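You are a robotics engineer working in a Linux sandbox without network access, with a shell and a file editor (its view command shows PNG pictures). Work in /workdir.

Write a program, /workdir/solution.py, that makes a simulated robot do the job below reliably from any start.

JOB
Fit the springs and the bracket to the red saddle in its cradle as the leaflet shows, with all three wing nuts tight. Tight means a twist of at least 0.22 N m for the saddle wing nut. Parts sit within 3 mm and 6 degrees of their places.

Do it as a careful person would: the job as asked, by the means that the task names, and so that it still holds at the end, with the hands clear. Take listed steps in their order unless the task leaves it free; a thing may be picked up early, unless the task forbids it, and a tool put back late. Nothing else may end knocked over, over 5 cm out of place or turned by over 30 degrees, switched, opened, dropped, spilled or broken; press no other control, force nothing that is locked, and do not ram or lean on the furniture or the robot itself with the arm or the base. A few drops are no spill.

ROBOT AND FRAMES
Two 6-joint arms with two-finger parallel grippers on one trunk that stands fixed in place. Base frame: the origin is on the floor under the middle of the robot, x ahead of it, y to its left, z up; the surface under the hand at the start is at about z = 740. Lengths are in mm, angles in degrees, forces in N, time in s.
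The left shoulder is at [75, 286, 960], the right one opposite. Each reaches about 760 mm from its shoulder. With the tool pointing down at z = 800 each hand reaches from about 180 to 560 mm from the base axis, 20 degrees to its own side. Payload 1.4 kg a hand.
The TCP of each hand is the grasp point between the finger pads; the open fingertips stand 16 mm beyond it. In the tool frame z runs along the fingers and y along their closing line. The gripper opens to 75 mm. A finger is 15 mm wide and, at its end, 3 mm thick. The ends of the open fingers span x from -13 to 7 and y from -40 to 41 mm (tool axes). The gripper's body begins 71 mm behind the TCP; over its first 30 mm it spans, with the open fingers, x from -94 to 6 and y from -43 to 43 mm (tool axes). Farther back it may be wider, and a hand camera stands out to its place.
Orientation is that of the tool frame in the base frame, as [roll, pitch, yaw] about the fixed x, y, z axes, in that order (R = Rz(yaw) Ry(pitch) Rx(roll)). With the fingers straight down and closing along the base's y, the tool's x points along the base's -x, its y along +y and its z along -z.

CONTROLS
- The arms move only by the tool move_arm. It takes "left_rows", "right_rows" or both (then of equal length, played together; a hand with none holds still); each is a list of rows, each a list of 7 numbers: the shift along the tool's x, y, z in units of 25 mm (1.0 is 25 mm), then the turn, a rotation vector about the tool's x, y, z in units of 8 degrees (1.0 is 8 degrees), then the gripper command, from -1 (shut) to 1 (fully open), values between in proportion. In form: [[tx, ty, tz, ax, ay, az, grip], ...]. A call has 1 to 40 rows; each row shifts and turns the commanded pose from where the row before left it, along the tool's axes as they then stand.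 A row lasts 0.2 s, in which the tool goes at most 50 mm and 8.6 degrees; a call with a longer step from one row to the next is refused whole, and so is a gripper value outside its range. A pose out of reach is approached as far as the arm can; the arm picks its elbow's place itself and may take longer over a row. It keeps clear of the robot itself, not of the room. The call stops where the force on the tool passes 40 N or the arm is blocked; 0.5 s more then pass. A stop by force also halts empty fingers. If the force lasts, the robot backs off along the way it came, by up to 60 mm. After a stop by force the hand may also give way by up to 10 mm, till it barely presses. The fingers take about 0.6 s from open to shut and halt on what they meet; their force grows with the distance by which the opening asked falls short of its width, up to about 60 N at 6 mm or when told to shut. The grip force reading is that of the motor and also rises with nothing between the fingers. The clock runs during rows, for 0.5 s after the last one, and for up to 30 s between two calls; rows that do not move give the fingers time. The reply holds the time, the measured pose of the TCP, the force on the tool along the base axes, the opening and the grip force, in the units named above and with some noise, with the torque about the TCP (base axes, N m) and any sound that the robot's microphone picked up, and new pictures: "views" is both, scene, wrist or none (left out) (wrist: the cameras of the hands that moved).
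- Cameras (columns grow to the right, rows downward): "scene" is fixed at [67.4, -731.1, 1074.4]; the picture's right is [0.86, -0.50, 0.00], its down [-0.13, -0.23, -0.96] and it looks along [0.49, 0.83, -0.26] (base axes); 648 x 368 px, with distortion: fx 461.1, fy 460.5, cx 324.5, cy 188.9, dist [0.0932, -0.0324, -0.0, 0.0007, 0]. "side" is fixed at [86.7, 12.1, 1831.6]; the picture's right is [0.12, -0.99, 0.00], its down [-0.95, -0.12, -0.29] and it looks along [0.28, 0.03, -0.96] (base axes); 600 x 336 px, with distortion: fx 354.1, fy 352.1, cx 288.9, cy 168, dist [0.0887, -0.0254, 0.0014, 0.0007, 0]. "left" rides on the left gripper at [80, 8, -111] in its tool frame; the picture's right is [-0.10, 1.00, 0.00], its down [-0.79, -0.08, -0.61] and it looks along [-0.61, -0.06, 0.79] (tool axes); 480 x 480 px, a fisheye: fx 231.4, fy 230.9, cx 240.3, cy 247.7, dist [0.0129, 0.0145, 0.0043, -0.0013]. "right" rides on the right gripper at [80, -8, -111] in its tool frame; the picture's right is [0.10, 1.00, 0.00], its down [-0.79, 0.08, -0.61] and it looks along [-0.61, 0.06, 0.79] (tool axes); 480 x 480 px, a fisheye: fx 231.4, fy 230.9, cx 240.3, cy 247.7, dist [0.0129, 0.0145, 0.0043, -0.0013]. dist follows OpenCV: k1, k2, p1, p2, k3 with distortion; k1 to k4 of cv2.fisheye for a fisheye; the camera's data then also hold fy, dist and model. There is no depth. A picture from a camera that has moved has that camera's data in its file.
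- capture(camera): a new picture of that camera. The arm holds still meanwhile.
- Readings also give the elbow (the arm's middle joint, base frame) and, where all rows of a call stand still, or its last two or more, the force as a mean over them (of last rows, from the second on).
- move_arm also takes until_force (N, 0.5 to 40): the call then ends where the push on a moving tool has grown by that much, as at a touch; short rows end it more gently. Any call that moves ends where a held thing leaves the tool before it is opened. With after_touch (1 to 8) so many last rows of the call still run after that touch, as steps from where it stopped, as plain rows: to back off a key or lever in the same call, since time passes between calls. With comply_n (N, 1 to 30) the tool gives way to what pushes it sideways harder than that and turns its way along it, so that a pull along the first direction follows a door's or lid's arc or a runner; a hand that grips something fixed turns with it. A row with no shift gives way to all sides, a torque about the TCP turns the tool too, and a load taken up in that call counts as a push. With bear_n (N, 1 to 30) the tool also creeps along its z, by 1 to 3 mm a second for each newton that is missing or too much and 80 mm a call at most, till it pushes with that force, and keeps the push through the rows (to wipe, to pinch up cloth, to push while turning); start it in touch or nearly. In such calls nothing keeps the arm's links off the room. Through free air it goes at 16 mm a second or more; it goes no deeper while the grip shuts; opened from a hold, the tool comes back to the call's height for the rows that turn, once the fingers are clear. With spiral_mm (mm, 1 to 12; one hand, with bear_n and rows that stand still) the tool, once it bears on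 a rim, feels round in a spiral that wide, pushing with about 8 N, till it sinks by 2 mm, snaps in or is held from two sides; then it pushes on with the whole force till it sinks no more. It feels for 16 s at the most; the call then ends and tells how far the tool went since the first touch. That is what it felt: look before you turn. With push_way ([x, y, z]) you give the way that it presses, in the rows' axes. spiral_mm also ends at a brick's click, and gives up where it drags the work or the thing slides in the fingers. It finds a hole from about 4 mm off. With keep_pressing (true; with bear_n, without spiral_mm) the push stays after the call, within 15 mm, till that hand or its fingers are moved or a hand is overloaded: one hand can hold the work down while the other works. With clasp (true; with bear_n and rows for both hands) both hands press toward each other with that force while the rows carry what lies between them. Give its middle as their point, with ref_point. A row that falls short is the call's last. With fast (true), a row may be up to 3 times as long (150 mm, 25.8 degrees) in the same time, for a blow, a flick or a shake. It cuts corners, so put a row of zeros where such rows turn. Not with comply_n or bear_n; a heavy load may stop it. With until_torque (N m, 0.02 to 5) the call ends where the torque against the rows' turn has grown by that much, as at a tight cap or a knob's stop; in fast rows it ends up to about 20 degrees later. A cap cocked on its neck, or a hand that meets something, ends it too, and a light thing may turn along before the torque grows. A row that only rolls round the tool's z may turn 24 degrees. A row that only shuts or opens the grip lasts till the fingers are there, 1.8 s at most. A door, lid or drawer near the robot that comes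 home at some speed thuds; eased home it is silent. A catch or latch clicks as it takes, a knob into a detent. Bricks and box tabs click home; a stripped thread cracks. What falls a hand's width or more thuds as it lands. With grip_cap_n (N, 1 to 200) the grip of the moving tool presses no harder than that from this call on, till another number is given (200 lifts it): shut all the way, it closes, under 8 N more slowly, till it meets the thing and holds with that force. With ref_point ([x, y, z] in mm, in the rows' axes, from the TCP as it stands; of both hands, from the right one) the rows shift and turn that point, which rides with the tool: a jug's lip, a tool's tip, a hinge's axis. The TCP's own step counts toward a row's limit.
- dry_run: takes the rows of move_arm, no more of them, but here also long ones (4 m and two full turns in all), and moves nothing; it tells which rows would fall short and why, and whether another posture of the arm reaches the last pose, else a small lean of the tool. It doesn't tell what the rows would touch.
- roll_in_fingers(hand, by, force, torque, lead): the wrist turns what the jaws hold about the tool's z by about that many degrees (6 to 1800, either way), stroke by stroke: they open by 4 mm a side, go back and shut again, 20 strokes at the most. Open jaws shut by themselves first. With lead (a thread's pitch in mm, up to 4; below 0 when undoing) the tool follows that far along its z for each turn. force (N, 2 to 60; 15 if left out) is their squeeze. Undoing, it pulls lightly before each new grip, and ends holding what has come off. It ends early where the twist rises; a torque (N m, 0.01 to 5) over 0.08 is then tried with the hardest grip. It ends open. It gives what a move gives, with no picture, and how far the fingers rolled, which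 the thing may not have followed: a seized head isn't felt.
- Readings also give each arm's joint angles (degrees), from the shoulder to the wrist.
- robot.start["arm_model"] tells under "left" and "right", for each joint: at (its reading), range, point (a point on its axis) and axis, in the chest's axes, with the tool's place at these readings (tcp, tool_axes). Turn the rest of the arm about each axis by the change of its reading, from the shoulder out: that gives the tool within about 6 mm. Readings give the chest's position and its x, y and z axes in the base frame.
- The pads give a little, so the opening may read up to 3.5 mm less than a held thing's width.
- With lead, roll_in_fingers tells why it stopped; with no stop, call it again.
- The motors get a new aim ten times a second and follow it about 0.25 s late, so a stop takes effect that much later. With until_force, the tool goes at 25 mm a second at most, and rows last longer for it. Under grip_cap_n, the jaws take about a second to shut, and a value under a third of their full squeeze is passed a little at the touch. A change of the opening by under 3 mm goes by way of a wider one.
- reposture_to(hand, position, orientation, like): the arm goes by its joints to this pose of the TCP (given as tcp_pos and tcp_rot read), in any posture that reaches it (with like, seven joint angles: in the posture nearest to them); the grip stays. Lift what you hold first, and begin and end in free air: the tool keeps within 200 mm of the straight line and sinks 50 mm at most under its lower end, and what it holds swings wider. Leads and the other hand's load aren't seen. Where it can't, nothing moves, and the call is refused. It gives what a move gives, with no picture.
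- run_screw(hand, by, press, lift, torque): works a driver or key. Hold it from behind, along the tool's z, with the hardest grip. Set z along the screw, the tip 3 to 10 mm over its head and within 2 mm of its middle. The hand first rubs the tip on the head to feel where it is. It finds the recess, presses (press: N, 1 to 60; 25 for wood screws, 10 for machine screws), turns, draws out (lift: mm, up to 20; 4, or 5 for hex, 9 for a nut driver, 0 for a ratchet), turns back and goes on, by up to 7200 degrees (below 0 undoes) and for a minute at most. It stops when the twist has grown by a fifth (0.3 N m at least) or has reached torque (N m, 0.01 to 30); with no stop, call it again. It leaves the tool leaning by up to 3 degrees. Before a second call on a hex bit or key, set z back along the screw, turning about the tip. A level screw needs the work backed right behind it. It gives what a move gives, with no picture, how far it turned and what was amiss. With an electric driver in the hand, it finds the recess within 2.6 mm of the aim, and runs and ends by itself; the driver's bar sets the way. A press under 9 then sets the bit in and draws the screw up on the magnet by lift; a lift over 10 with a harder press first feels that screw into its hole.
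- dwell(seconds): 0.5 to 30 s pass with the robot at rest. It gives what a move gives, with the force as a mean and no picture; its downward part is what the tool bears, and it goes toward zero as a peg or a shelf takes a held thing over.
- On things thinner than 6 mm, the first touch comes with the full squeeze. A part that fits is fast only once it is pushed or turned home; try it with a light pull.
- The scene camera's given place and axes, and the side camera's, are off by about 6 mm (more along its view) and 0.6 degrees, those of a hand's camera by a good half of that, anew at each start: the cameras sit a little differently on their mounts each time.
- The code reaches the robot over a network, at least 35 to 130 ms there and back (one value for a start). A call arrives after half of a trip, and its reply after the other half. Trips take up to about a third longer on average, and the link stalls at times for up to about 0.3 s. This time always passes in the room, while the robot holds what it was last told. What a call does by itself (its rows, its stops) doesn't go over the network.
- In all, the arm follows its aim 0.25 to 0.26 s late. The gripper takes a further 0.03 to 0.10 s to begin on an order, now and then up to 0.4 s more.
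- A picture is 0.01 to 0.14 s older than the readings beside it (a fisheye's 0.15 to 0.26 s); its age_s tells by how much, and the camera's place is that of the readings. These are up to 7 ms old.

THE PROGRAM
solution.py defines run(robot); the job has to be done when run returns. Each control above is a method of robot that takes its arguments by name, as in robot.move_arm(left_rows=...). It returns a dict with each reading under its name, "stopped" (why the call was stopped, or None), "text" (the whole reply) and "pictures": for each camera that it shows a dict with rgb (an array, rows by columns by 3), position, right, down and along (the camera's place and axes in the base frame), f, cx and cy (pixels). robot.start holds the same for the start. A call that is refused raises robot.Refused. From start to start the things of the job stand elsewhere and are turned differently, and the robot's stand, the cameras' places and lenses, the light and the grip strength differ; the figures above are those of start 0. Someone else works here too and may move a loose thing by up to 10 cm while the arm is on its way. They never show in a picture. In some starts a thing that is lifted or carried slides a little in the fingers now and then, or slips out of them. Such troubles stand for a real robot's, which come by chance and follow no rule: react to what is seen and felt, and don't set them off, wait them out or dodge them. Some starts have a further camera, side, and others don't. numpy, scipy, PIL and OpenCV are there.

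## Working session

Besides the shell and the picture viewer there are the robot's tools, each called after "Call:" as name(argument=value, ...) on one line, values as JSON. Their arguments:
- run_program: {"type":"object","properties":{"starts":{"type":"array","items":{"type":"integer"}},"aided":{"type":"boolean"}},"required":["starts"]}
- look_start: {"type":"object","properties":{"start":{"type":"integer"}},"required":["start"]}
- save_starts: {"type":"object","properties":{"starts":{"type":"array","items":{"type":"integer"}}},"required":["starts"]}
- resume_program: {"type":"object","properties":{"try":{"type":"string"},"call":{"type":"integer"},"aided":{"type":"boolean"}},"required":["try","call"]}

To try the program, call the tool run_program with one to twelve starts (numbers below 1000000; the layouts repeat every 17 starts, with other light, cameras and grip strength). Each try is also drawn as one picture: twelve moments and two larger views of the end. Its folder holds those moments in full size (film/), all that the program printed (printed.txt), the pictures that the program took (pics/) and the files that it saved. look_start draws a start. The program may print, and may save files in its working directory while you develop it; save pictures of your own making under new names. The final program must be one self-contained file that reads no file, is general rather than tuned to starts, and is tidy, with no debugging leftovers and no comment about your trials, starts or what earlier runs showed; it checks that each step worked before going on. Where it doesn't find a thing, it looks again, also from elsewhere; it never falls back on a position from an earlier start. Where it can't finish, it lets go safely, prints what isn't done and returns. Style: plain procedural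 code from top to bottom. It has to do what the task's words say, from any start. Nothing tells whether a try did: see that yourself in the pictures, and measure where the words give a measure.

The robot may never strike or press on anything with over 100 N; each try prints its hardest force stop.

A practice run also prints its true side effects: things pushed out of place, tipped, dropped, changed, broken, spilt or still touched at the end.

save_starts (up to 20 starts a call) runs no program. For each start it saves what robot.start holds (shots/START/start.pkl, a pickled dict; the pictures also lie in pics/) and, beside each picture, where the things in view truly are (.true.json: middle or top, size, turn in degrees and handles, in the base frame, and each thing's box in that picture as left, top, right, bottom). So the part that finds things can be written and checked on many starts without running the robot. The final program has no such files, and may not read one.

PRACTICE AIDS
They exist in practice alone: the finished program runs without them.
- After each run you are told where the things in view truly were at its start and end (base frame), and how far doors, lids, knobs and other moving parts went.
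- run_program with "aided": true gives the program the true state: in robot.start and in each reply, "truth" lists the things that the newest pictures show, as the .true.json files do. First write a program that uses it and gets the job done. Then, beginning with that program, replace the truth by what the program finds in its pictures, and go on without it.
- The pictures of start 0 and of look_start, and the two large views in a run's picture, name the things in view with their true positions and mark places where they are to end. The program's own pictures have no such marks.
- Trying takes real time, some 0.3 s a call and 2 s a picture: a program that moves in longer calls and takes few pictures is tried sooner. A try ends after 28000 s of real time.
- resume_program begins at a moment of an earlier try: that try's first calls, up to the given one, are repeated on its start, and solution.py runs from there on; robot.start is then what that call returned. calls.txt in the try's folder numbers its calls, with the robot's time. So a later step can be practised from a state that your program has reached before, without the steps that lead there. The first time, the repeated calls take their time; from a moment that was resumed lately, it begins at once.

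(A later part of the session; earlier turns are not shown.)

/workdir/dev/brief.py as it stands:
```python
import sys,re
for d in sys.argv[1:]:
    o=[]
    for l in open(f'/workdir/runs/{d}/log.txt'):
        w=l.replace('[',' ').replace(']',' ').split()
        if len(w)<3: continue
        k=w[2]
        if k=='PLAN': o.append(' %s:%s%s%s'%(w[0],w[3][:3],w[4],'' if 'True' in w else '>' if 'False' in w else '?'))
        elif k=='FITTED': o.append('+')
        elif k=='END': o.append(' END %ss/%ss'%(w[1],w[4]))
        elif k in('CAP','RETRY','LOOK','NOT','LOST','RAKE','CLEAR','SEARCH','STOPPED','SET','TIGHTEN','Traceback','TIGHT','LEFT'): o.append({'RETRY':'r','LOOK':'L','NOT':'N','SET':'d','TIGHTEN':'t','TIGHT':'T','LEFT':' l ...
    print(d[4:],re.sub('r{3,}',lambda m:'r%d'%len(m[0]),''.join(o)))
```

Call:
run_program(starts=[238,239,240,241,242,244,246,247,248,250,253,254], aided=true)

```text
start 238: the program ran to its end; ended at 2570 s after 1207 calls; force stops 1, the hardest at 40 N; side effects: none; picture: runs/015_start238/film.png
truly, at the start (base frame, mm): rubber pad middle [303.0, 40.0, 746.0], turned 40.0 degrees; saddle washer middle [409.0, -56.0, 758.0], turned -77.0 degrees; rubber pad middle [646.0, -154.0, 753.0], turned -20.0 degrees; saddle washer middle [460.0, -151.0, 750.0], turned -75.0 degrees; rubber pad middle [346.0, -79.0, 755.0], turned 120.0 degrees; saddle washer middle [410.0, -165.0, 750.0], turned -98.0 degrees; coil spring middle [426.0, -252.0, 760.0], turned -111.0 degrees; spring cup middle [474.0, -70.0, 754.0], turned 108.0 degrees; coil spring middle [739.0, -126.0, 760.0], turned 38.0 degrees; spring cup middle [708.0, -221.0, 745.0], turned -104.0 degrees; nose spacer middle [502.0, -207.0, 771.0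], turned 9.0 degrees; saddle bracket middle [487.0, 528.0, 777.0], turned -97.0 degrees; saddle wing nut middle [541.0, -117.0, 760.0], turned -103.0 degrees; saddle wing nut middle [358.0, -162.0, 760.0], turned 64.0 degrees; saddle wing nut middle [328.0, -288.0, 751.0], turned -126.0 degrees; pedal block middle [445.0, -335.0, 776.0], turned -80.0 degrees
truly, at the end (base frame, mm): rubber pad middle [524.0, 252.0, 764.0], turned -11.0 degrees; saddle washer middle [523.0, 252.0, 813.0], turned -68.0 degrees; rubber pad middle [465.0, 68.0, 764.0], turned -24.0 degrees; saddle washer middle [465.0, 68.0, 814.0], turned 97.0 degrees; rubber pad middle [407.0, 252.0, 764.0], turned -21.0 degrees; saddle washer middle [407.0, 252.0, 813.0], turned 148.0 degrees; coil spring middle [524.0, 251.0, 786.0], turned -144.0 degrees; spring cup middle [524.0, 252.0, 804.0], turned 109.0 degrees; coil spring middle [407.0, 252.0, 786.0], turned 58.0 degrees; spring cup middle [407.0, 252.0, 804.0], turned 14.0 degrees; nose spacer middle [465.0, 67.0, 787.0], turned 33.0 degrees; saddle bracket middle [464.0, 161.0, 846.0], turned -90.0 degrees; saddle wing nut middle [465.0, 68.0, 826.0], turned 59.0 degrees; saddle wing nut middle [408.0, 252.0, 826.0], turned 42.0 degrees; saddle wing nut middle [524.0, 252.0, 826.0], turned 111.0 degrees; knurled nut middle [490.0, -467.0, 874.0], turned -90.0 degrees

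start 239: the program ran to its end; ended at 1615 s after 697 calls; force stops 0; side effects: none; picture: runs/015_start239/film.png
truly, at the start (base frame, mm): rubber pad middle [357.0, -148.0, 751.0], turned 176.0 degrees; saddle washer middle [420.0, -111.0, 750.0], turned -80.0 degrees; rubber pad middle [365.0, -13.0, 746.0], turned -18.0 degrees; saddle washer middle [524.0, -209.0, 750.0], turned -62.0 degrees; rubber pad middle [381.0, 94.0, 746.0], turned 12.0 degrees; saddle washer middle [570.0, -147.0, 750.0], turned -110.0 degrees; coil spring middle [751.0, -185.0, 760.0], turned 8.0 degrees; spring cup middle [565.0, -336.0, 745.0], turned 69.0 degrees; coil spring middle [517.0, -115.0, 769.0], turned -151.0 degrees; spring cup middle [508.0, -313.0, 745.0], turned -119.0 degrees; nose spacer middle [503.0, -64.0, 759.0], turned 175.0 degrees; saddle bracket middle [444.0, 466.0, 777.0], turned -95.0 degrees; saddle wing nut middle [360.0, -98.0, 755.0], turned -163.0 degrees; saddle wing nut middle [758.0, -137.0, 751.0], turned -175.0 degrees; saddle wing nut middle [521.0, -257.0, 760.0], turned -153.0 degrees; pedal block middle [495.0, -385.0, 776.0], turned -80.0 degrees
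truly, at the end (base frame, mm): rubber pad middle [515.0, 17.0, 764.0], turned -177.0 degrees; saddle washer middle [420.0, -111.0, 750.0], turned -80.0 degrees; rubber pad middle [458.0, 202.0, 764.0], turned 15.0 degrees; saddle washer middle [524.0, -209.0, 750.0], turned -62.0 degrees; rubber pad middle [574.0, 200.0, 764.0], turned 22.0 degrees; saddle washer middle [570.0, -147.0, 750.0], turned -110.0 degrees; coil spring middle [458.0, 202.0, 786.0], turned 2.0 degrees; spring cup middle [574.0, 200.0, 804.0], turned 158.0 degrees; coil spring middle [573.0, 200.0, 786.0], turned -154.0 degrees; spring cup middle [596.0, 201.0, 780.0], turned -145.0 degrees; nose spacer middle [515.0, 16.0, 788.0], turned 174.0 degrees; saddle bracket middle [444.0, 466.0, 777.0], turned -95.0 degrees; saddle wing nut middle [360.0, -98.0, 755.0], turned -163.0 degrees; saddle wing nut middle [758.0, -137.0, 751.0], turned -175.0 degrees; saddle wing nut middle [521.0, -257.0, 760.0], turned -153.0 degrees; knurled nut middle [540.0, -517.0, 874.0], turned -90.0 degrees
Not done: cup on stud 2, bracket on stud 3, washer on stud 1, washer on stud 2, washer on stud 3, nut on stud 1, nut on stud 2, nut on stud 3

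start 240: the program ran to its end; ended at 2687 s after 1243 calls; force stops 0; side effects: none; picture: runs/015_start240/film.png
truly, at the start (base frame, mm): rubber pad middle [368.0, 187.0, 746.0], turned -93.0 degrees; saddle washer middle [548.0, -202.0, 750.0], turned -91.0 degrees; rubber pad middle [592.0, -157.0, 755.0], turned -7.0 degrees; saddle washer middle [504.0, -214.0, 750.0], turned -110.0 degrees; rubber pad middle [553.0, -270.0, 755.0], turned 0.0 degrees; saddle washer middle [495.0, -284.0, 750.0], turned -99.0 degrees; coil spring middle [536.0, -123.0, 769.0], turned -23.0 degrees; spring cup middle [362.0, -83.0, 745.0], turned -46.0 degrees; coil spring middle [482.0, -377.0, 760.0], turned 62.0 degrees; spring cup middle [565.0, -325.0, 746.0], turned -72.0 degrees; nose spacer middle [737.0, -270.0, 762.0], turned -144.0 degrees; saddle bracket middle [578.0, 414.0, 777.0], turned -174.0 degrees; saddle wing nut middle [394.0, -372.0, 751.0], turned 109.0 degrees; saddle wing nut middle [367.0, -334.0, 747.0], turned 152.0 degrees; saddle wing nut middle [344.0, -216.0, 751.0], turned -64.0 degrees; pedal block middle [495.0, -435.0, 776.0], turned -80.0 degrees
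truly, at the end (base frame, mm): rubber pad middle [574.0, 150.0, 764.0], turned -25.0 degrees; saddle washer middle [513.0, -33.0, 814.0], turned -110.0 degrees; rubber pad middle [514.0, -32.0, 764.0], turned 59.0 degrees; saddle washer middle [574.0, 151.0, 814.0], turned 97.0 degrees; rubber pad middle [459.0, 152.0, 764.0], turned 90.0 degrees; saddle washer middle [459.0, 152.0, 813.0], turned -137.0 degrees; coil spring middle [574.0, 150.0, 786.0], turned -16.0 degrees; coil spring middle [459.0, 152.0, 786.0], turned -132.0 degrees; spring cup middle [459.0, 152.0, 804.0], turned -158.0 degrees; nose spacer middle [514.0, -32.0, 787.0], turned -144.0 degrees; saddle bracket middle [514.0, 59.0, 846.0], turned -91.0 degrees; saddle wing nut middle [458.0, 152.0, 826.0], turned -46.0 degrees; saddle wing nut middle [514.0, -32.0, 826.0], turned -113.0 degrees; saddle wing nut middle [574.0, 151.0, 826.0], turned -118.0 degrees; tail reflector middle [392.0, 560.0, 761.0], turned -90.0 degrees; knurled nut middle [540.0, -567.0, 874.0], turned -90.0 degrees

start 241: the program ran to its end; ended at 1062 s after 534 calls; force stops 0; side effects: none; picture: runs/015_start241/film.png
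truly, at the start (base frame, mm): rubber pad middle [442.0, -5.0, 746.0], turned -18.0 degrees; saddle washer middle [425.0, -60.0, 756.0], turned -119.0 degrees; rubber pad middle [486.0, -103.0, 755.0], turned 134.0 degrees; saddle washer middle [351.0, -77.0, 750.0], turned -78.0 degrees; rubber pad middle [645.0, -144.0, 753.0], turned -70.0 degrees; saddle washer middle [427.0, -169.0, 754.0], turned -104.0 degrees; coil spring middle [572.0, -210.0, 769.0], turned 46.0 degrees; spring cup middle [501.0, -290.0, 745.0], turned 69.0 degrees; coil spring middle [288.0, -241.0, 754.0], turned 134.0 degrees; spring cup middle [687.0, -57.0, 745.0], turned -60.0 degrees; nose spacer middle [413.0, -262.0, 762.0], turned 94.0 degrees; saddle bracket middle [464.0, 495.0, 777.0], turned -5.0 degrees; saddle wing nut middle [554.0, -100.0, 760.0], turned -146.0 degrees; saddle wing nut middle [325.0, -133.0, 760.0], turned -28.0 degrees; saddle wing nut middle [378.0, 1.0, 749.0], turned 8.0 degrees; red saddle middle [465.0, 189.0, 789.0], turned -90.0 degrees
truly, at the end (base frame, mm): rubber pad middle [524.0, 251.0, 764.0], turned 31.0 degrees; saddle washer middle [425.0, -60.0, 756.0], turned -119.0 degrees; rubber pad middle [408.0, 251.0, 764.0], turned 125.0 degrees; saddle washer middle [351.0, -77.0, 750.0], turned -78.0 degrees; rubber pad middle [465.0, 67.0, 764.0], turned 102.0 degrees; saddle washer middle [427.0, -169.0, 754.0], turned -104.0 degrees; coil spring middle [523.0, 251.0, 786.0], turned 24.0 degrees; spring cup middle [501.0, -290.0, 745.0], turned 69.0 degrees; coil spring middle [288.0, -241.0, 754.0], turned 134.0 degrees; spring cup middle [687.0, -57.0, 745.0], turned -60.0 degrees; nose spacer middle [413.0, -262.0, 762.0], turned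 94.0 degrees; saddle bracket middle [521.0, 532.0, 777.0], turned -8.0 degrees; saddle wing nut middle [554.0, -100.0, 760.0], turned -146.0 degrees; saddle wing nut middle [325.0, -133.0, 760.0], turned -28.0 degrees; saddle wing nut middle [378.0, 1.0, 749.0], turned 8.0 degrees; pedal block middle [445.0, -335.0, 776.0], turned -80.0 degrees
Not done: spring on stud 2, spacer on stud 3, cup on stud 1, cup on stud 2, bracket on stud 3, washer on stud 1, washer on stud 2, washer on stud 3, nut on stud 1, nut on stud 2, nut on stud 3

start 242: the program ran to its end; ended at 2467 s after 1208 calls; force stops 0; side effects: none; picture: runs/015_start242/film.png
truly, at the start (base frame, mm): rubber pad middle [305.0, 22.0, 746.0], turned 51.0 degrees; saddle washer middle [457.0, -67.0, 750.0], turned -101.0 degrees; rubber pad middle [571.0, -84.0, 755.0], turned 164.0 degrees; saddle washer middle [384.0, -140.0, 750.0], turned -80.0 degrees; rubber pad middle [691.0, -125.0, 746.0], turned 132.0 degrees; saddle washer middle [451.0, -121.0, 750.0], turned -105.0 degrees; coil spring middle [733.0, -194.0, 760.0], turned 29.0 degrees; spring cup middle [509.0, -115.0, 754.0], turned -168.0 degrees; coil spring middle [522.0, -276.0, 760.0], turned 43.0 degrees; spring cup middle [321.0, 100.0, 745.0], turned -156.0 degrees; nose spacer middle [597.0, -162.0, 771.0], turned -144.0 degrees; saddle bracket middle [431.0, 471.0, 777.0], turned 177.0 degrees; saddle wing nut middle [539.0, -182.0, 760.0], turned -23.0 degrees; saddle wing nut middle [359.0, -296.0, 751.0], turned 3.0 degrees; saddle wing nut middle [357.0, -9.0, 753.0], turned -79.0 degrees; knurled nut middle [490.0, -467.0, 874.0], turned -90.0 degrees
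truly, at the end (base frame, mm): rubber pad middle [523.0, 252.0, 764.0], turned -179.0 degrees; saddle washer middle [523.0, 252.0, 813.0], turned -58.0 degrees; rubber pad middle [407.0, 253.0, 764.0], turned -130.0 degrees; saddle washer middle [408.0, 253.0, 813.0], turned -27.0 degrees; rubber pad middle [463.0, 69.0, 764.0], turned 168.0 degrees; saddle washer middle [463.0, 69.0, 814.0], turned -126.0 degrees; coil spring middle [407.0, 253.0, 786.0], turned 33.0 degrees; spring cup middle [407.0, 253.0, 804.0], turned -173.0 degrees; coil spring middle [523.0, 252.0, 786.0], turned 162.0 degrees; spring cup middle [523.0, 252.0, 804.0], turned -36.0 degrees; nose spacer middle [462.0, 68.0, 787.0], turned -163.0 degrees; saddle bracket middle [465.0, 161.0, 845.0], turned -91.0 degrees; saddle wing nut middle [408.0, 254.0, 826.0], turned 151.0 degrees; saddle wing nut middle [524.0, 252.0, 826.0], turned -32.0 degrees; saddle wing nut middle [463.0, 69.0, 826.0], turned 144.0 degrees; knurled nut middle [490.0, -467.0, 874.0], turned -90.0 degrees

start 244: the program ran to its end; ended at 2555 s after 1191 calls; force stops 0; side effects: none; picture: runs/015_start244/film.png
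truly, at the start (base frame, mm): rubber pad middle [450.0, -265.0, 746.0], turned 21.0 degrees; saddle washer middle [411.0, -70.0, 750.0], turned -89.0 degrees; rubber pad middle [528.0, -271.0, 746.0], turned 174.0 degrees; saddle washer middle [490.0, -67.0, 750.0], turned -96.0 degrees; rubber pad middle [712.0, -134.0, 746.0], turned -9.0 degrees; saddle washer middle [398.0, -120.0, 756.0], turned -90.0 degrees; coil spring middle [557.0, -65.0, 769.0], turned -71.0 degrees; spring cup middle [670.0, -219.0, 745.0], turned 176.0 degrees; coil spring middle [507.0, -134.0, 769.0], turned -114.0 degrees; spring cup middle [322.0, 99.0, 745.0], turned -90.0 degrees; nose spacer middle [354.0, -311.0, 762.0], turned 6.0 degrees; saddle bracket middle [423.0, 497.0, 777.0], turned 11.0 degrees; saddle wing nut middle [717.0, -64.0, 751.0], turned 28.0 degrees; saddle wing nut middle [312.0, 202.0, 751.0], turned -82.0 degrees; saddle wing nut middle [497.0, -3.0, 752.0], turned 139.0 degrees; pedal block middle [445.0, -335.0, 776.0], turned -80.0 degrees
truly, at the end (base frame, mm): rubber pad middle [407.0, 252.0, 764.0], turned 111.0 degrees; saddle washer middle [463.0, 68.0, 814.0], turned 133.0 degrees; rubber pad middle [523.0, 251.0, 764.0], turned 80.0 degrees; saddle washer middle [407.0, 252.0, 813.0], turned -93.0 degrees; rubber pad middle [464.0, 68.0, 764.0], turned 95.0 degrees; coil spring middle [523.0, 250.0, 786.0], turned -75.0 degrees; spring cup middle [407.0, 252.0, 804.0], turned -41.0 degrees; coil spring middle [407.0, 252.0, 786.0], turned 49.0 degrees; nose spacer middle [463.0, 67.0, 787.0], turned 147.0 degrees; saddle bracket middle [464.0, 160.0, 846.0], turned -90.0 degrees; saddle wing nut middle [464.0, 68.0, 826.0], turned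 -10.0 degrees; saddle wing nut middle [523.0, 251.0, 826.0], turned 147.0 degrees; saddle wing nut middle [407.0, 252.0, 826.0], turned -106.0 degrees; knurled nut middle [490.0, -467.0, 874.0], turned -90.0 degrees; pedal end plate middle [490.0, -500.0, 870.0], turned -90.0 degrees; knurled nut middle [490.0, -533.0, 874.0], turned -90.0 degrees

start 246: the program ran to its end; ended at 2462 s after 1123 calls; force stops 0; side effects: none; picture: runs/015_start246/film.png
truly, at the start (base frame, mm): rubber pad middle [315.0, 12.0, 746.0], turned 152.0 degrees; saddle washer middle [377.0, -70.0, 750.0], turned -89.0 degrees; rubber pad middle [553.0, -78.0, 755.0], turned -7.0 degrees; saddle washer middle [500.0, -157.0, 750.0], turned -101.0 degrees; rubber pad middle [738.0, -82.0, 746.0], turned 145.0 degrees; saddle washer middle [367.0, -154.0, 750.0], turned -85.0 degrees; coil spring middle [697.0, -225.0, 760.0], turned -106.0 degrees; spring cup middle [312.0, 167.0, 745.0], turned 8.0 degrees; coil spring middle [366.0, -295.0, 760.0], turned -166.0 degrees; spring cup middle [479.0, -106.0, 754.0], turned 128.0 degrees; nose spacer middle [634.0, -62.0, 771.0], turned 117.0 degrees; saddle bracket middle [596.0, 503.0, 777.0], turned 2.0 degrees; saddle wing nut middle [295.0, -227.0, 747.0], turned 124.0 degrees; saddle wing nut middle [473.0, -283.0, 751.0], turned -177.0 degrees; saddle wing nut middle [573.0, -155.0, 760.0], turned -86.0 degrees; knurled nut middle [490.0, -467.0, 874.0], turned -90.0 degrees
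truly, at the end (base frame, mm): rubber pad middle [524.0, 250.0, 764.0], turned 2.0 degrees; saddle washer middle [524.0, 250.0, 813.0], turned -38.0 degrees; rubber pad middle [408.0, 251.0, 764.0], turned -58.0 degrees; saddle washer middle [464.0, 66.0, 814.0], turned 121.0 degrees; rubber pad middle [464.0, 66.0, 764.0], turned 2.0 degrees; saddle washer middle [408.0, 251.0, 813.0], turned -78.0 degrees; coil spring middle [408.0, 251.0, 786.0], turned -106.0 degrees; coil spring middle [523.0, 250.0, 786.0], turned -8.0 degrees; spring cup middle [408.0, 251.0, 804.0], turned -152.0 degrees; nose spacer middle [464.0, 66.0, 787.0], turned 100.0 degrees; saddle bracket middle [464.0, 158.0, 846.0], turned -91.0 degrees; saddle wing nut middle [464.0, 67.0, 826.0], turned 109.0 degrees; saddle wing nut middle [524.0, 250.0, 826.0], turned 159.0 degrees; saddle wing nut middle [408.0, 251.0, 826.0], turned 97.0 degrees; knurled nut middle [490.0, -467.0, 874.0], turned -90.0 degrees; pedal end plate middle [490.0, -500.0, 870.0], turned -90.0 degrees

start 247: the program ran to its end; ended at 2224 s after 1088 calls; force stops 0; side effects: none; picture: runs/015_start247/film.png
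truly, at the start (base frame, mm): rubber pad middle [583.0, -232.0, 755.0], turned -91.0 degrees; saddle washer middle [468.0, -148.0, 750.0], turned -77.0 degrees; rubber pad middle [585.0, -159.0, 755.0], turned 170.0 degrees; saddle washer middle [367.0, -114.0, 750.0], turned -109.0 degrees; rubber pad middle [475.0, -250.0, 755.0], turned -57.0 degrees; saddle washer middle [531.0, -198.0, 750.0], turned -110.0 degrees; coil spring middle [469.0, -193.0, 769.0], turned 84.0 degrees; spring cup middle [536.0, -65.0, 749.0], turned -149.0 degrees; coil spring middle [528.0, -148.0, 769.0], turned -168.0 degrees; spring cup middle [346.0, -335.0, 745.0], turned 59.0 degrees; nose spacer middle [303.0, -230.0, 762.0], turned -73.0 degrees; saddle bracket middle [471.0, 446.0, 777.0], turned 68.0 degrees; saddle wing nut middle [326.0, 104.0, 751.0], turned 4.0 degrees; saddle wing nut middle [717.0, -145.0, 751.0], turned 154.0 degrees; saddle wing nut middle [309.0, 44.0, 751.0], turned -131.0 degrees; red saddle middle [465.0, 139.0, 789.0], turned -90.0 degrees
truly, at the end (base frame, mm): rubber pad middle [408.0, 203.0, 764.0], turned -100.0 degrees; saddle washer middle [408.0, 202.0, 813.0], turned -38.0 degrees; rubber pad middle [463.0, 18.0, 764.0], turned -120.0 degrees; saddle washer middle [524.0, 202.0, 813.0], turned -69.0 degrees; rubber pad middle [524.0, 201.0, 764.0], turned -81.0 degrees; saddle washer middle [463.0, 18.0, 814.0], turned -117.0 degrees; coil spring middle [408.0, 203.0, 786.0], turned 76.0 degrees; spring cup middle [408.0, 203.0, 804.0], turned 16.0 degrees; coil spring middle [524.0, 200.0, 786.0], turned -167.0 degrees; spring cup middle [524.0, 201.0, 804.0], turned 41.0 degrees; nose spacer middle [463.0, 17.0, 787.0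], turned -131.0 degrees; saddle bracket middle [464.0, 110.0, 846.0], turned -91.0 degrees; saddle wing nut middle [524.0, 201.0, 826.0], turned 142.0 degrees; saddle wing nut middle [464.0, 18.0, 826.0], turned 43.0 degrees; saddle wing nut middle [408.0, 203.0, 826.0], turned -36.0 degrees; knurled nut middle [490.0, -517.0, 874.0], turned -90.0 degrees

start 248: the program ran to its end; ended at 1284 s after 611 calls; force stops 0; side effects: none; picture: runs/015_start248/film.png
truly, at the start (base frame, mm): rubber pad middle [364.0, -16.0, 755.0], turned -17.0 degrees; saddle washer middle [270.0, -42.0, 750.0], turned -82.0 degrees; rubber pad middle [269.0, -220.0, 746.0], turned -2.0 degrees; saddle washer middle [385.0, -102.0, 750.0], turned -105.0 degrees; rubber pad middle [215.0, -34.0, 753.0], turned 170.0 degrees; saddle washer middle [292.0, -128.0, 754.0], turned -103.0 degrees; coil spring middle [543.0, -197.0, 760.0], turned 118.0 degrees; spring cup middle [209.0, 260.0, 745.0], turned 115.0 degrees; coil spring middle [628.0, -16.0, 760.0], turned -154.0 degrees; spring cup middle [455.0, -67.0, 754.0], turned 21.0 degrees; nose spacer middle [458.0, -207.0, 762.0], turned 45.0 degrees; saddle bracket middle [400.0, 598.0, 777.0], turned -175.0 degrees; saddle wing nut middle [229.0, 87.0, 751.0], turned -59.0 degrees; saddle wing nut middle [392.0, -222.0, 751.0], turned -103.0 degrees; saddle wing nut middle [438.0, -10.0, 760.0], turned -146.0 degrees; red saddle middle [365.0, 239.0, 789.0], turned -90.0 degrees
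truly, at the end (base frame, mm): rubber pad middle [422.0, 303.0, 764.0], turned -147.0 degrees; saddle washer middle [270.0, -42.0, 750.0], turned -82.0 degrees; rubber pad middle [307.0, 303.0, 764.0], turned 147.0 degrees; saddle washer middle [385.0, -102.0, 750.0], turned -105.0 degrees; rubber pad middle [363.0, 119.0, 764.0], turned 116.0 degrees; saddle washer middle [292.0, -128.0, 754.0], turned -103.0 degrees; coil spring middle [422.0, 303.0, 786.0], turned 158.0 degrees; spring cup middle [209.0, 260.0, 745.0], turned 115.0 degrees; coil spring middle [307.0, 304.0, 786.0], turned -155.0 degrees; spring cup middle [422.0, 303.0, 804.0], turned 90.0 degrees; nose spacer middle [362.0, 118.0, 788.0], turned 44.0 degrees; saddle bracket middle [400.0, 598.0, 777.0], turned -175.0 degrees; saddle wing nut middle [229.0, 87.0, 751.0], turned -59.0 degrees; saddle wing nut middle [392.0, -222.0, 751.0], turned -103.0 degrees; saddle wing nut middle [438.0, -10.0, 760.0], turned -146.0 degrees; knurled nut middle [390.0, -417.0, 874.0], turned -90.0 degrees
Not done: cup on stud 2, bracket on stud 3, washer on stud 1, washer on stud 2, washer on stud 3, nut on stud 1, nut on stud 2, nut on stud 3

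start 250: the program ran to its end; ended at 2759 s after 1311 calls; force stops 0; side effects: none; picture: runs/015_start250/film.png
truly, at the start (base frame, mm): rubber pad middle [789.0, -252.0, 746.0], turned 135.0 degrees; saddle washer middle [459.0, -221.0, 750.0], turned -86.0 degrees; rubber pad middle [637.0, -261.0, 755.0], turned 137.0 degrees; saddle washer middle [514.0, -317.0, 750.0], turned -61.0 degrees; rubber pad middle [392.0, -430.0, 746.0], turned -55.0 degrees; saddle washer middle [411.0, -317.0, 750.0], turned -60.0 degrees; coil spring middle [782.0, -323.0, 760.0], turned -144.0 degrees; spring cup middle [374.0, -138.0, 745.0], turned 28.0 degrees; coil spring middle [562.0, -260.0, 769.0], turned 100.0 degrees; spring cup middle [622.0, -320.0, 754.0], turned 70.0 degrees; nose spacer middle [413.0, -231.0, 771.0], turned 77.0 degrees; saddle bracket middle [461.0, 347.0, 777.0], turned -117.0 degrees; saddle wing nut middle [465.0, -434.0, 751.0], turned -46.0 degrees; saddle wing nut middle [382.0, -26.0, 751.0], turned -104.0 degrees; saddle wing nut middle [580.0, -406.0, 751.0], turned -167.0 degrees; red saddle middle [515.0, 39.0, 789.0], turned -90.0 degrees
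truly, at the end (base frame, mm): rubber pad middle [513.0, -81.0, 764.0], turned 65.0 degrees; saddle washer middle [458.0, 104.0, 813.0], turned -86.0 degrees; rubber pad middle [459.0, 104.0, 764.0], turned -150.0 degrees; saddle washer middle [574.0, 102.0, 813.0], turned -143.0 degrees; rubber pad middle [574.0, 101.0, 764.0], turned -169.0 degrees; saddle washer middle [513.0, -81.0, 814.0], turned -60.0 degrees; coil spring middle [459.0, 104.0, 786.0], turned -134.0 degrees; spring cup middle [574.0, 101.0, 804.0], turned 127.0 degrees; coil spring middle [574.0, 101.0, 786.0], turned 58.0 degrees; spring cup middle [458.0, 104.0, 804.0], turned 148.0 degrees; nose spacer middle [512.0, -81.0, 787.0], turned 16.0 degrees; saddle bracket middle [514.0, 11.0, 846.0], turned -91.0 degrees; saddle wing nut middle [513.0, -81.0, 826.0], turned -97.0 degrees; saddle wing nut middle [574.0, 102.0, 826.0], turned 162.0 degrees; saddle wing nut middle [458.0, 104.0, 826.0], turned 35.0 degrees; tail reflector middle [392.0, 510.0, 761.0], turned -90.0 degrees

start 253: the program ran to its end; ended at 2271 s after 1134 calls; force stops 0; side effects: none; picture: runs/015_start253/film.png
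truly, at the start (base frame, mm): rubber pad middle [528.0, -78.0, 755.0], turned -97.0 degrees; saddle washer middle [377.0, -70.0, 750.0], turned -76.0 degrees; rubber pad middle [330.0, -55.0, 755.0], turned 91.0 degrees; saddle washer middle [440.0, -94.0, 750.0], turned -75.0 degrees; rubber pad middle [739.0, -234.0, 746.0], turned 1.0 degrees; saddle washer middle [412.0, -136.0, 750.0], turned -107.0 degrees; coil spring middle [579.0, -94.0, 769.0], turned -179.0 degrees; spring cup middle [710.0, -94.0, 745.0], turned -79.0 degrees; coil spring middle [324.0, -204.0, 769.0], turned -173.0 degrees; spring cup middle [474.0, -274.0, 745.0], turned 67.0 degrees; nose spacer middle [555.0, -319.0, 762.0], turned -80.0 degrees; saddle bracket middle [516.0, 515.0, 777.0], turned 173.0 degrees; saddle wing nut middle [337.0, -268.0, 751.0], turned -43.0 degrees; saddle wing nut middle [336.0, 29.0, 751.0], turned 69.0 degrees; saddle wing nut middle [362.0, -130.0, 760.0], turned -62.0 degrees; pedal block middle [445.0, -335.0, 776.0], turned -80.0 degrees
truly, at the end (base frame, mm): rubber pad middle [407.0, 251.0, 764.0], turned -118.0 degrees; saddle washer middle [523.0, 251.0, 813.0], turned -19.0 degrees; rubber pad middle [523.0, 250.0, 764.0], turned 142.0 degrees; saddle washer middle [407.0, 252.0, 813.0], turned -58.0 degrees; rubber pad middle [464.0, 67.0, 764.0], turned 132.0 degrees; saddle washer middle [464.0, 67.0, 814.0], turned -48.0 degrees; coil spring middle [523.0, 250.0, 786.0], turned -177.0 degrees; spring cup middle [407.0, 252.0, 804.0], turned 30.0 degrees; coil spring middle [407.0, 251.0, 786.0], turned -162.0 degrees; spring cup middle [523.0, 250.0, 804.0], turned -17.0 degrees; nose spacer middle [463.0, 67.0, 787.0], turned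 34.0 degrees; saddle bracket middle [464.0, 159.0, 846.0], turned -91.0 degrees; saddle wing nut middle [407.0, 252.0, 826.0], turned -22.0 degrees; saddle wing nut middle [464.0, 67.0, 826.0], turned 169.0 degrees; saddle wing nut middle [523.0, 251.0, 826.0], turned 155.0 degrees; knurled nut middle [490.0, -467.0, 874.0], turned -90.0 degrees

start 254: the program ran to its end; ended at 2674 s after 1230 calls; force stops 0; side effects: none; picture: runs/015_start254/film.png
truly, at the start (base frame, mm): rubber pad middle [322.0, 120.0, 746.0], turned -54.0 degrees; saddle washer middle [529.0, -133.0, 750.0], turned -104.0 degrees; rubber pad middle [360.0, -230.0, 755.0], turned -174.0 degrees; saddle washer middle [466.0, -123.0, 750.0], turned -102.0 degrees; rubber pad middle [388.0, -357.0, 746.0], turned -98.0 degrees; saddle washer middle [417.0, -168.0, 758.0], turned -74.0 degrees; coil spring middle [579.0, -181.0, 769.0], turned -82.0 degrees; spring cup middle [298.0, -193.0, 745.0], turned 120.0 degrees; coil spring middle [750.0, -115.0, 760.0], turned 119.0 degrees; spring cup middle [673.0, -193.0, 745.0], turned 174.0 degrees; nose spacer middle [471.0, -74.0, 771.0], turned 161.0 degrees; saddle bracket middle [388.0, 459.0, 777.0], turned 101.0 degrees; saddle wing nut middle [365.0, -145.0, 760.0], turned 43.0 degrees; saddle wing nut middle [471.0, -201.0, 760.0], turned 133.0 degrees; saddle wing nut middle [295.0, -88.0, 751.0], turned 136.0 degrees; red saddle middle [465.0, 139.0, 789.0], turned -90.0 degrees
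truly, at the end (base frame, mm): rubber pad middle [524.0, 200.0, 764.0], turned -15.0 degrees; saddle washer middle [465.0, 17.0, 814.0], turned 78.0 degrees; rubber pad middle [408.0, 201.0, 764.0], turned 85.0 degrees; saddle washer middle [408.0, 200.0, 813.0], turned -139.0 degrees; rubber pad middle [465.0, 16.0, 764.0], turned 32.0 degrees; coil spring middle [409.0, 201.0, 786.0], turned -89.0 degrees; spring cup middle [524.0, 200.0, 804.0], turned 10.0 degrees; coil spring middle [524.0, 200.0, 786.0], turned 67.0 degrees; spring cup middle [408.0, 201.0, 804.0], turned -123.0 degrees; nose spacer middle [465.0, 16.0, 787.0], turned 115.0 degrees; saddle bracket middle [465.0, 109.0, 846.0], turned -91.0 degrees; saddle wing nut middle [524.0, 200.0, 826.0], turned -16.0 degrees; saddle wing nut middle [465.0, 17.0, 826.0], turned 62.0 degrees; saddle wing nut middle [408.0, 201.0, 826.0], turned -133.0 degrees; knurled nut middle [490.0, -517.0, 874.0], turned -90.0 degrees; pedal end plate middle [490.0, -550.0, 870.0], turned -90.0 degrees
```

```bash
cd /workdir; cp -r src tmp/src_v4; python dev/brief.py $(ls runs | grep ^015); tail -qn1 runs/015_*/log.txt | cut -d' ' -f4-
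```

```text
start238  64:pad0r+ 103:pad1+ 130:pad2>L 139:pad2>dL 165:pad2+ 195:spr0>d 213:spr0+ 241:spr1>d 260:spr1+ 288:spa2>L 297:spa2>dL 322:spa2+ 351:cup0+ 380:cup1>d 397:cup1L 410:cup1+ 441:bra2+ 471:was0>L 482:was0>d!(LOST)L 507:was0+ 537:was1>d 555:was1+ 584:was2>d 602:was2+ 630:nut0>d 647:nut0tT+ 838:nut1>d 855:nut1rtT+ 1007:nut2rtT+ left0 END 2570s/5997s
start239  67:pad0+ 94:pad1+ 121:pad2>L 131:pad2>dL 158:pad2+ 185:spr0+ 216:spr1>d 234:spr1+ 263:spa2>L 273:spa2>d!(LOST)L(SEARCH) 342:spa2>L 352:spa2>dL 379:spa2+ 408:cup0>d 427:cup0rrNL 509:cup0>d 527:cup0+(SEARCH)(SEARCH)(SEARCH) left8 END 1615s/2433s
start240  67:pad0rr+ 115:pad1r3+ 170:pad2+ 201:spr0>L 210:spr0>dL 235:spr0+ 266:spr1+ 294:spa2>d 311:spa2+ 340:cup0L 353:cup0+ 381:cup1>L 390:cup1>dL 418:cup1+ 452:bra2>d 467:bra2+ 500:was0>d 518:was0+ 550:was1L 575:was1L 601:was1L 609:was1+(SEARCH) 684:was2+ 714:nut0>d 733:nut0tT+ 883:nut1>d 901:nut1rtT+ 1026:nut2>L 1036:nut2>dL 1063:nut2tT+ left0 END 2687s/5449s
start241  64:pad0+ 94:pad1+ 123:pad2>L 132:pad2>dL 159:pad2+ 187:spr0>L 197:spr0>dL 222:spr0+ 250:spr1>L 260:spr1>L(SEARCH) 351:spr1>L(SEARCH) 442:spr1>L(SEARCH) left11 END 1062s/1672s
start242  64:pad0+ 92:pad1>L 104:pad1>d 123:pad1+ 152:pad2>d 174:pad2Nr+ 235:spr0>d 250:spr0+ 278:spr1>dL 307:spr1+ 335:spa2+ 367:cup0+ 395:cup1+ 428:bra2+ 458:was0>d 475:was0+ 508:was1>d 526:was1+ 559:was2+ 589:nut0>d 604:nut0tT+ 832:nut1>d 850:nut1tT+ 960:nut2>L 971:nut2>dL 997:nut2tT+ left0 END 2467s/5633s
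start244  64:pad0>d 85:pad0+ 113:pad1>d 131:pad1+ 159:pad2>d 180:pad2+ 211:spr0+ 241:spr1>d 258:spr1+ 288:spa2+ 321:cup0+ 349:cup1>d 367:cup1+ 401:bra2rdL 442:bra2+ 470:was0>L 481:was0>dL 507:was0+ 538:was1+ 573:was2?(RAKE)L 594:was2r+ 632:nut0tT+ 743:nut1>d 766:nut1r6dL 864:nut1rtT+ 985:nut2>d 1002:nut2tT+ left0 END 2555s/5466s
start246  64:pad0+ 91:pad1!L 116:pad1+ 147:pad2?(CLEAR)dL 173:pad2?(RAKE)L 196:pad2>d 216:pad2+ 248:spr0>d!(LOST)L 273:spr0>d 289:spr0+ 321:spr1>d 339:spr1+ 368:spa2+ 395:cup0+ 422:cup1+ 453:bra2+ 482:was0L 492:was0+ 520:was1+ 554:was2>d 572:was2+ 601:nut0>d 618:nut0r4tT+ 773:nut1>d 792:nut1tT+ 955:nut2>L 966:nut2>dL 997:nut2tT+ left0 END 2462s/4931s
start247  64:pad0>d 81:pad0+ 112:pad1+ 145:pad2r+ 183:spr0+ 214:spr1>d 230:spr1+ 260:spa2+ 290:cup0>d 307:cup0+ 338:cup1>L 348:cup1>dL 378:cup1+ 411:bra2+ 440:was0+ 469:was1>d 489:was1+ 520:was2+ 548:nut0tT+ 808:nut1tT+ 921:nut2>d 940:nut2tT+ left0 END 2224s/4904s
start248  59:pad0+ 86:pad1>d 103:pad1+ 132:pad2>L 142:pad2>dL 168:pad2+ 197:spr0>d 215:spr0+ 244:spr1>d 261:spr1+ 290:spa2+ 321:cup0L 332:cup0+ 364:cup1L 373:cup1L 382:cup1L(SEARCH) 465:cup1L!(SEARCH) 551:cup1L 560:cup1L!(SEARCH) left8 END 1284s/1988s
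start250  63:pad0rrNr4dL 164:pad0+ 201:pad1r+ 244:pad2?(RAKE)L 266:pad2?(RAKE)L 288:pad2?(RAKE)L 308:pad2>dL 336:pad2Nr+ 393:spr0+ 423:spr1>dL 455:spr1+ 483:spa2+ 515:cup0+ 552:cup1+ 581:bra2+ 612:was0>d 630:was0L 653:was0>d 674:was0+ 702:was1+ 730:was2+ 758:nut0>d 774:nut0tT+ 984:nut1tT+ 1127:nut2tT+ left0 END 2758s/5378s
start253  64:pad0+ 92:pad1+ 122:pad2?(RAKE)L 145:pad2>d 165:pad2+ 196:spr0+ 227:spr1>L 236:spr1>dL 263:spr1+ 291:spa2+ 322:cup0>d 338:cup0+ 370:cup1>d 393:cup1+ 421:bra2+ 452:was0+ 485:was1+ 518:was2>d 536:was2+ 564:nut0tT+ 669:nut1>d 686:nut1tT+ 857:nut2>d 876:nut2tT+ left0 END 2271s/5239s
start254  64:pad0+ 93:pad1>d 110:pad1+ 138:pad2+ 167:spr0>d 185:spr0+(SEARCH) 256:spr1+ 284:spa2>L 294:spa2>dL 323:spa2+ 348:cup0>d 366:cup0+ 396:cup1+ 427:bra2+ 458:was0>L 469:was0>L 491:was0>L 512:was0>L 532:was0>dL 557:was0+ 585:was1L 606:was1+ 635:was2+ 671:nut0tT+ 899:nut1>d 919:nut1tT+ 1106:nut2tT+ left0 END 2674s/5645s
real 5997 s, pics 152, cpu 150 s, mem 341 MB
real 2433 s, pics 189, cpu 141 s, mem 316 MB
real 5449 s, pics 185, cpu 168 s, mem 352 MB
real 1672 s, pics 101, cpu 170 s, mem 316 MB
real 5633 s, pics 138, cpu 145 s, mem 322 MB
real 5466 s, pics 152, cpu 158 s, mem 498 MB
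real 4931 s, pics 154, cpu 140 s, mem 443 MB
real 4904 s, pics 121, cpu 108 s, mem 306 MB
real 1988 s, pics 122, cpu 160 s, mem 313 MB
real 5378 s, pics 158, cpu 136 s, mem 463 MB
real 5239 s, pics 128, cpu 123 s, mem 426 MB
real 5645 s, pics 166, cpu 168 s, mem 310 MB
```

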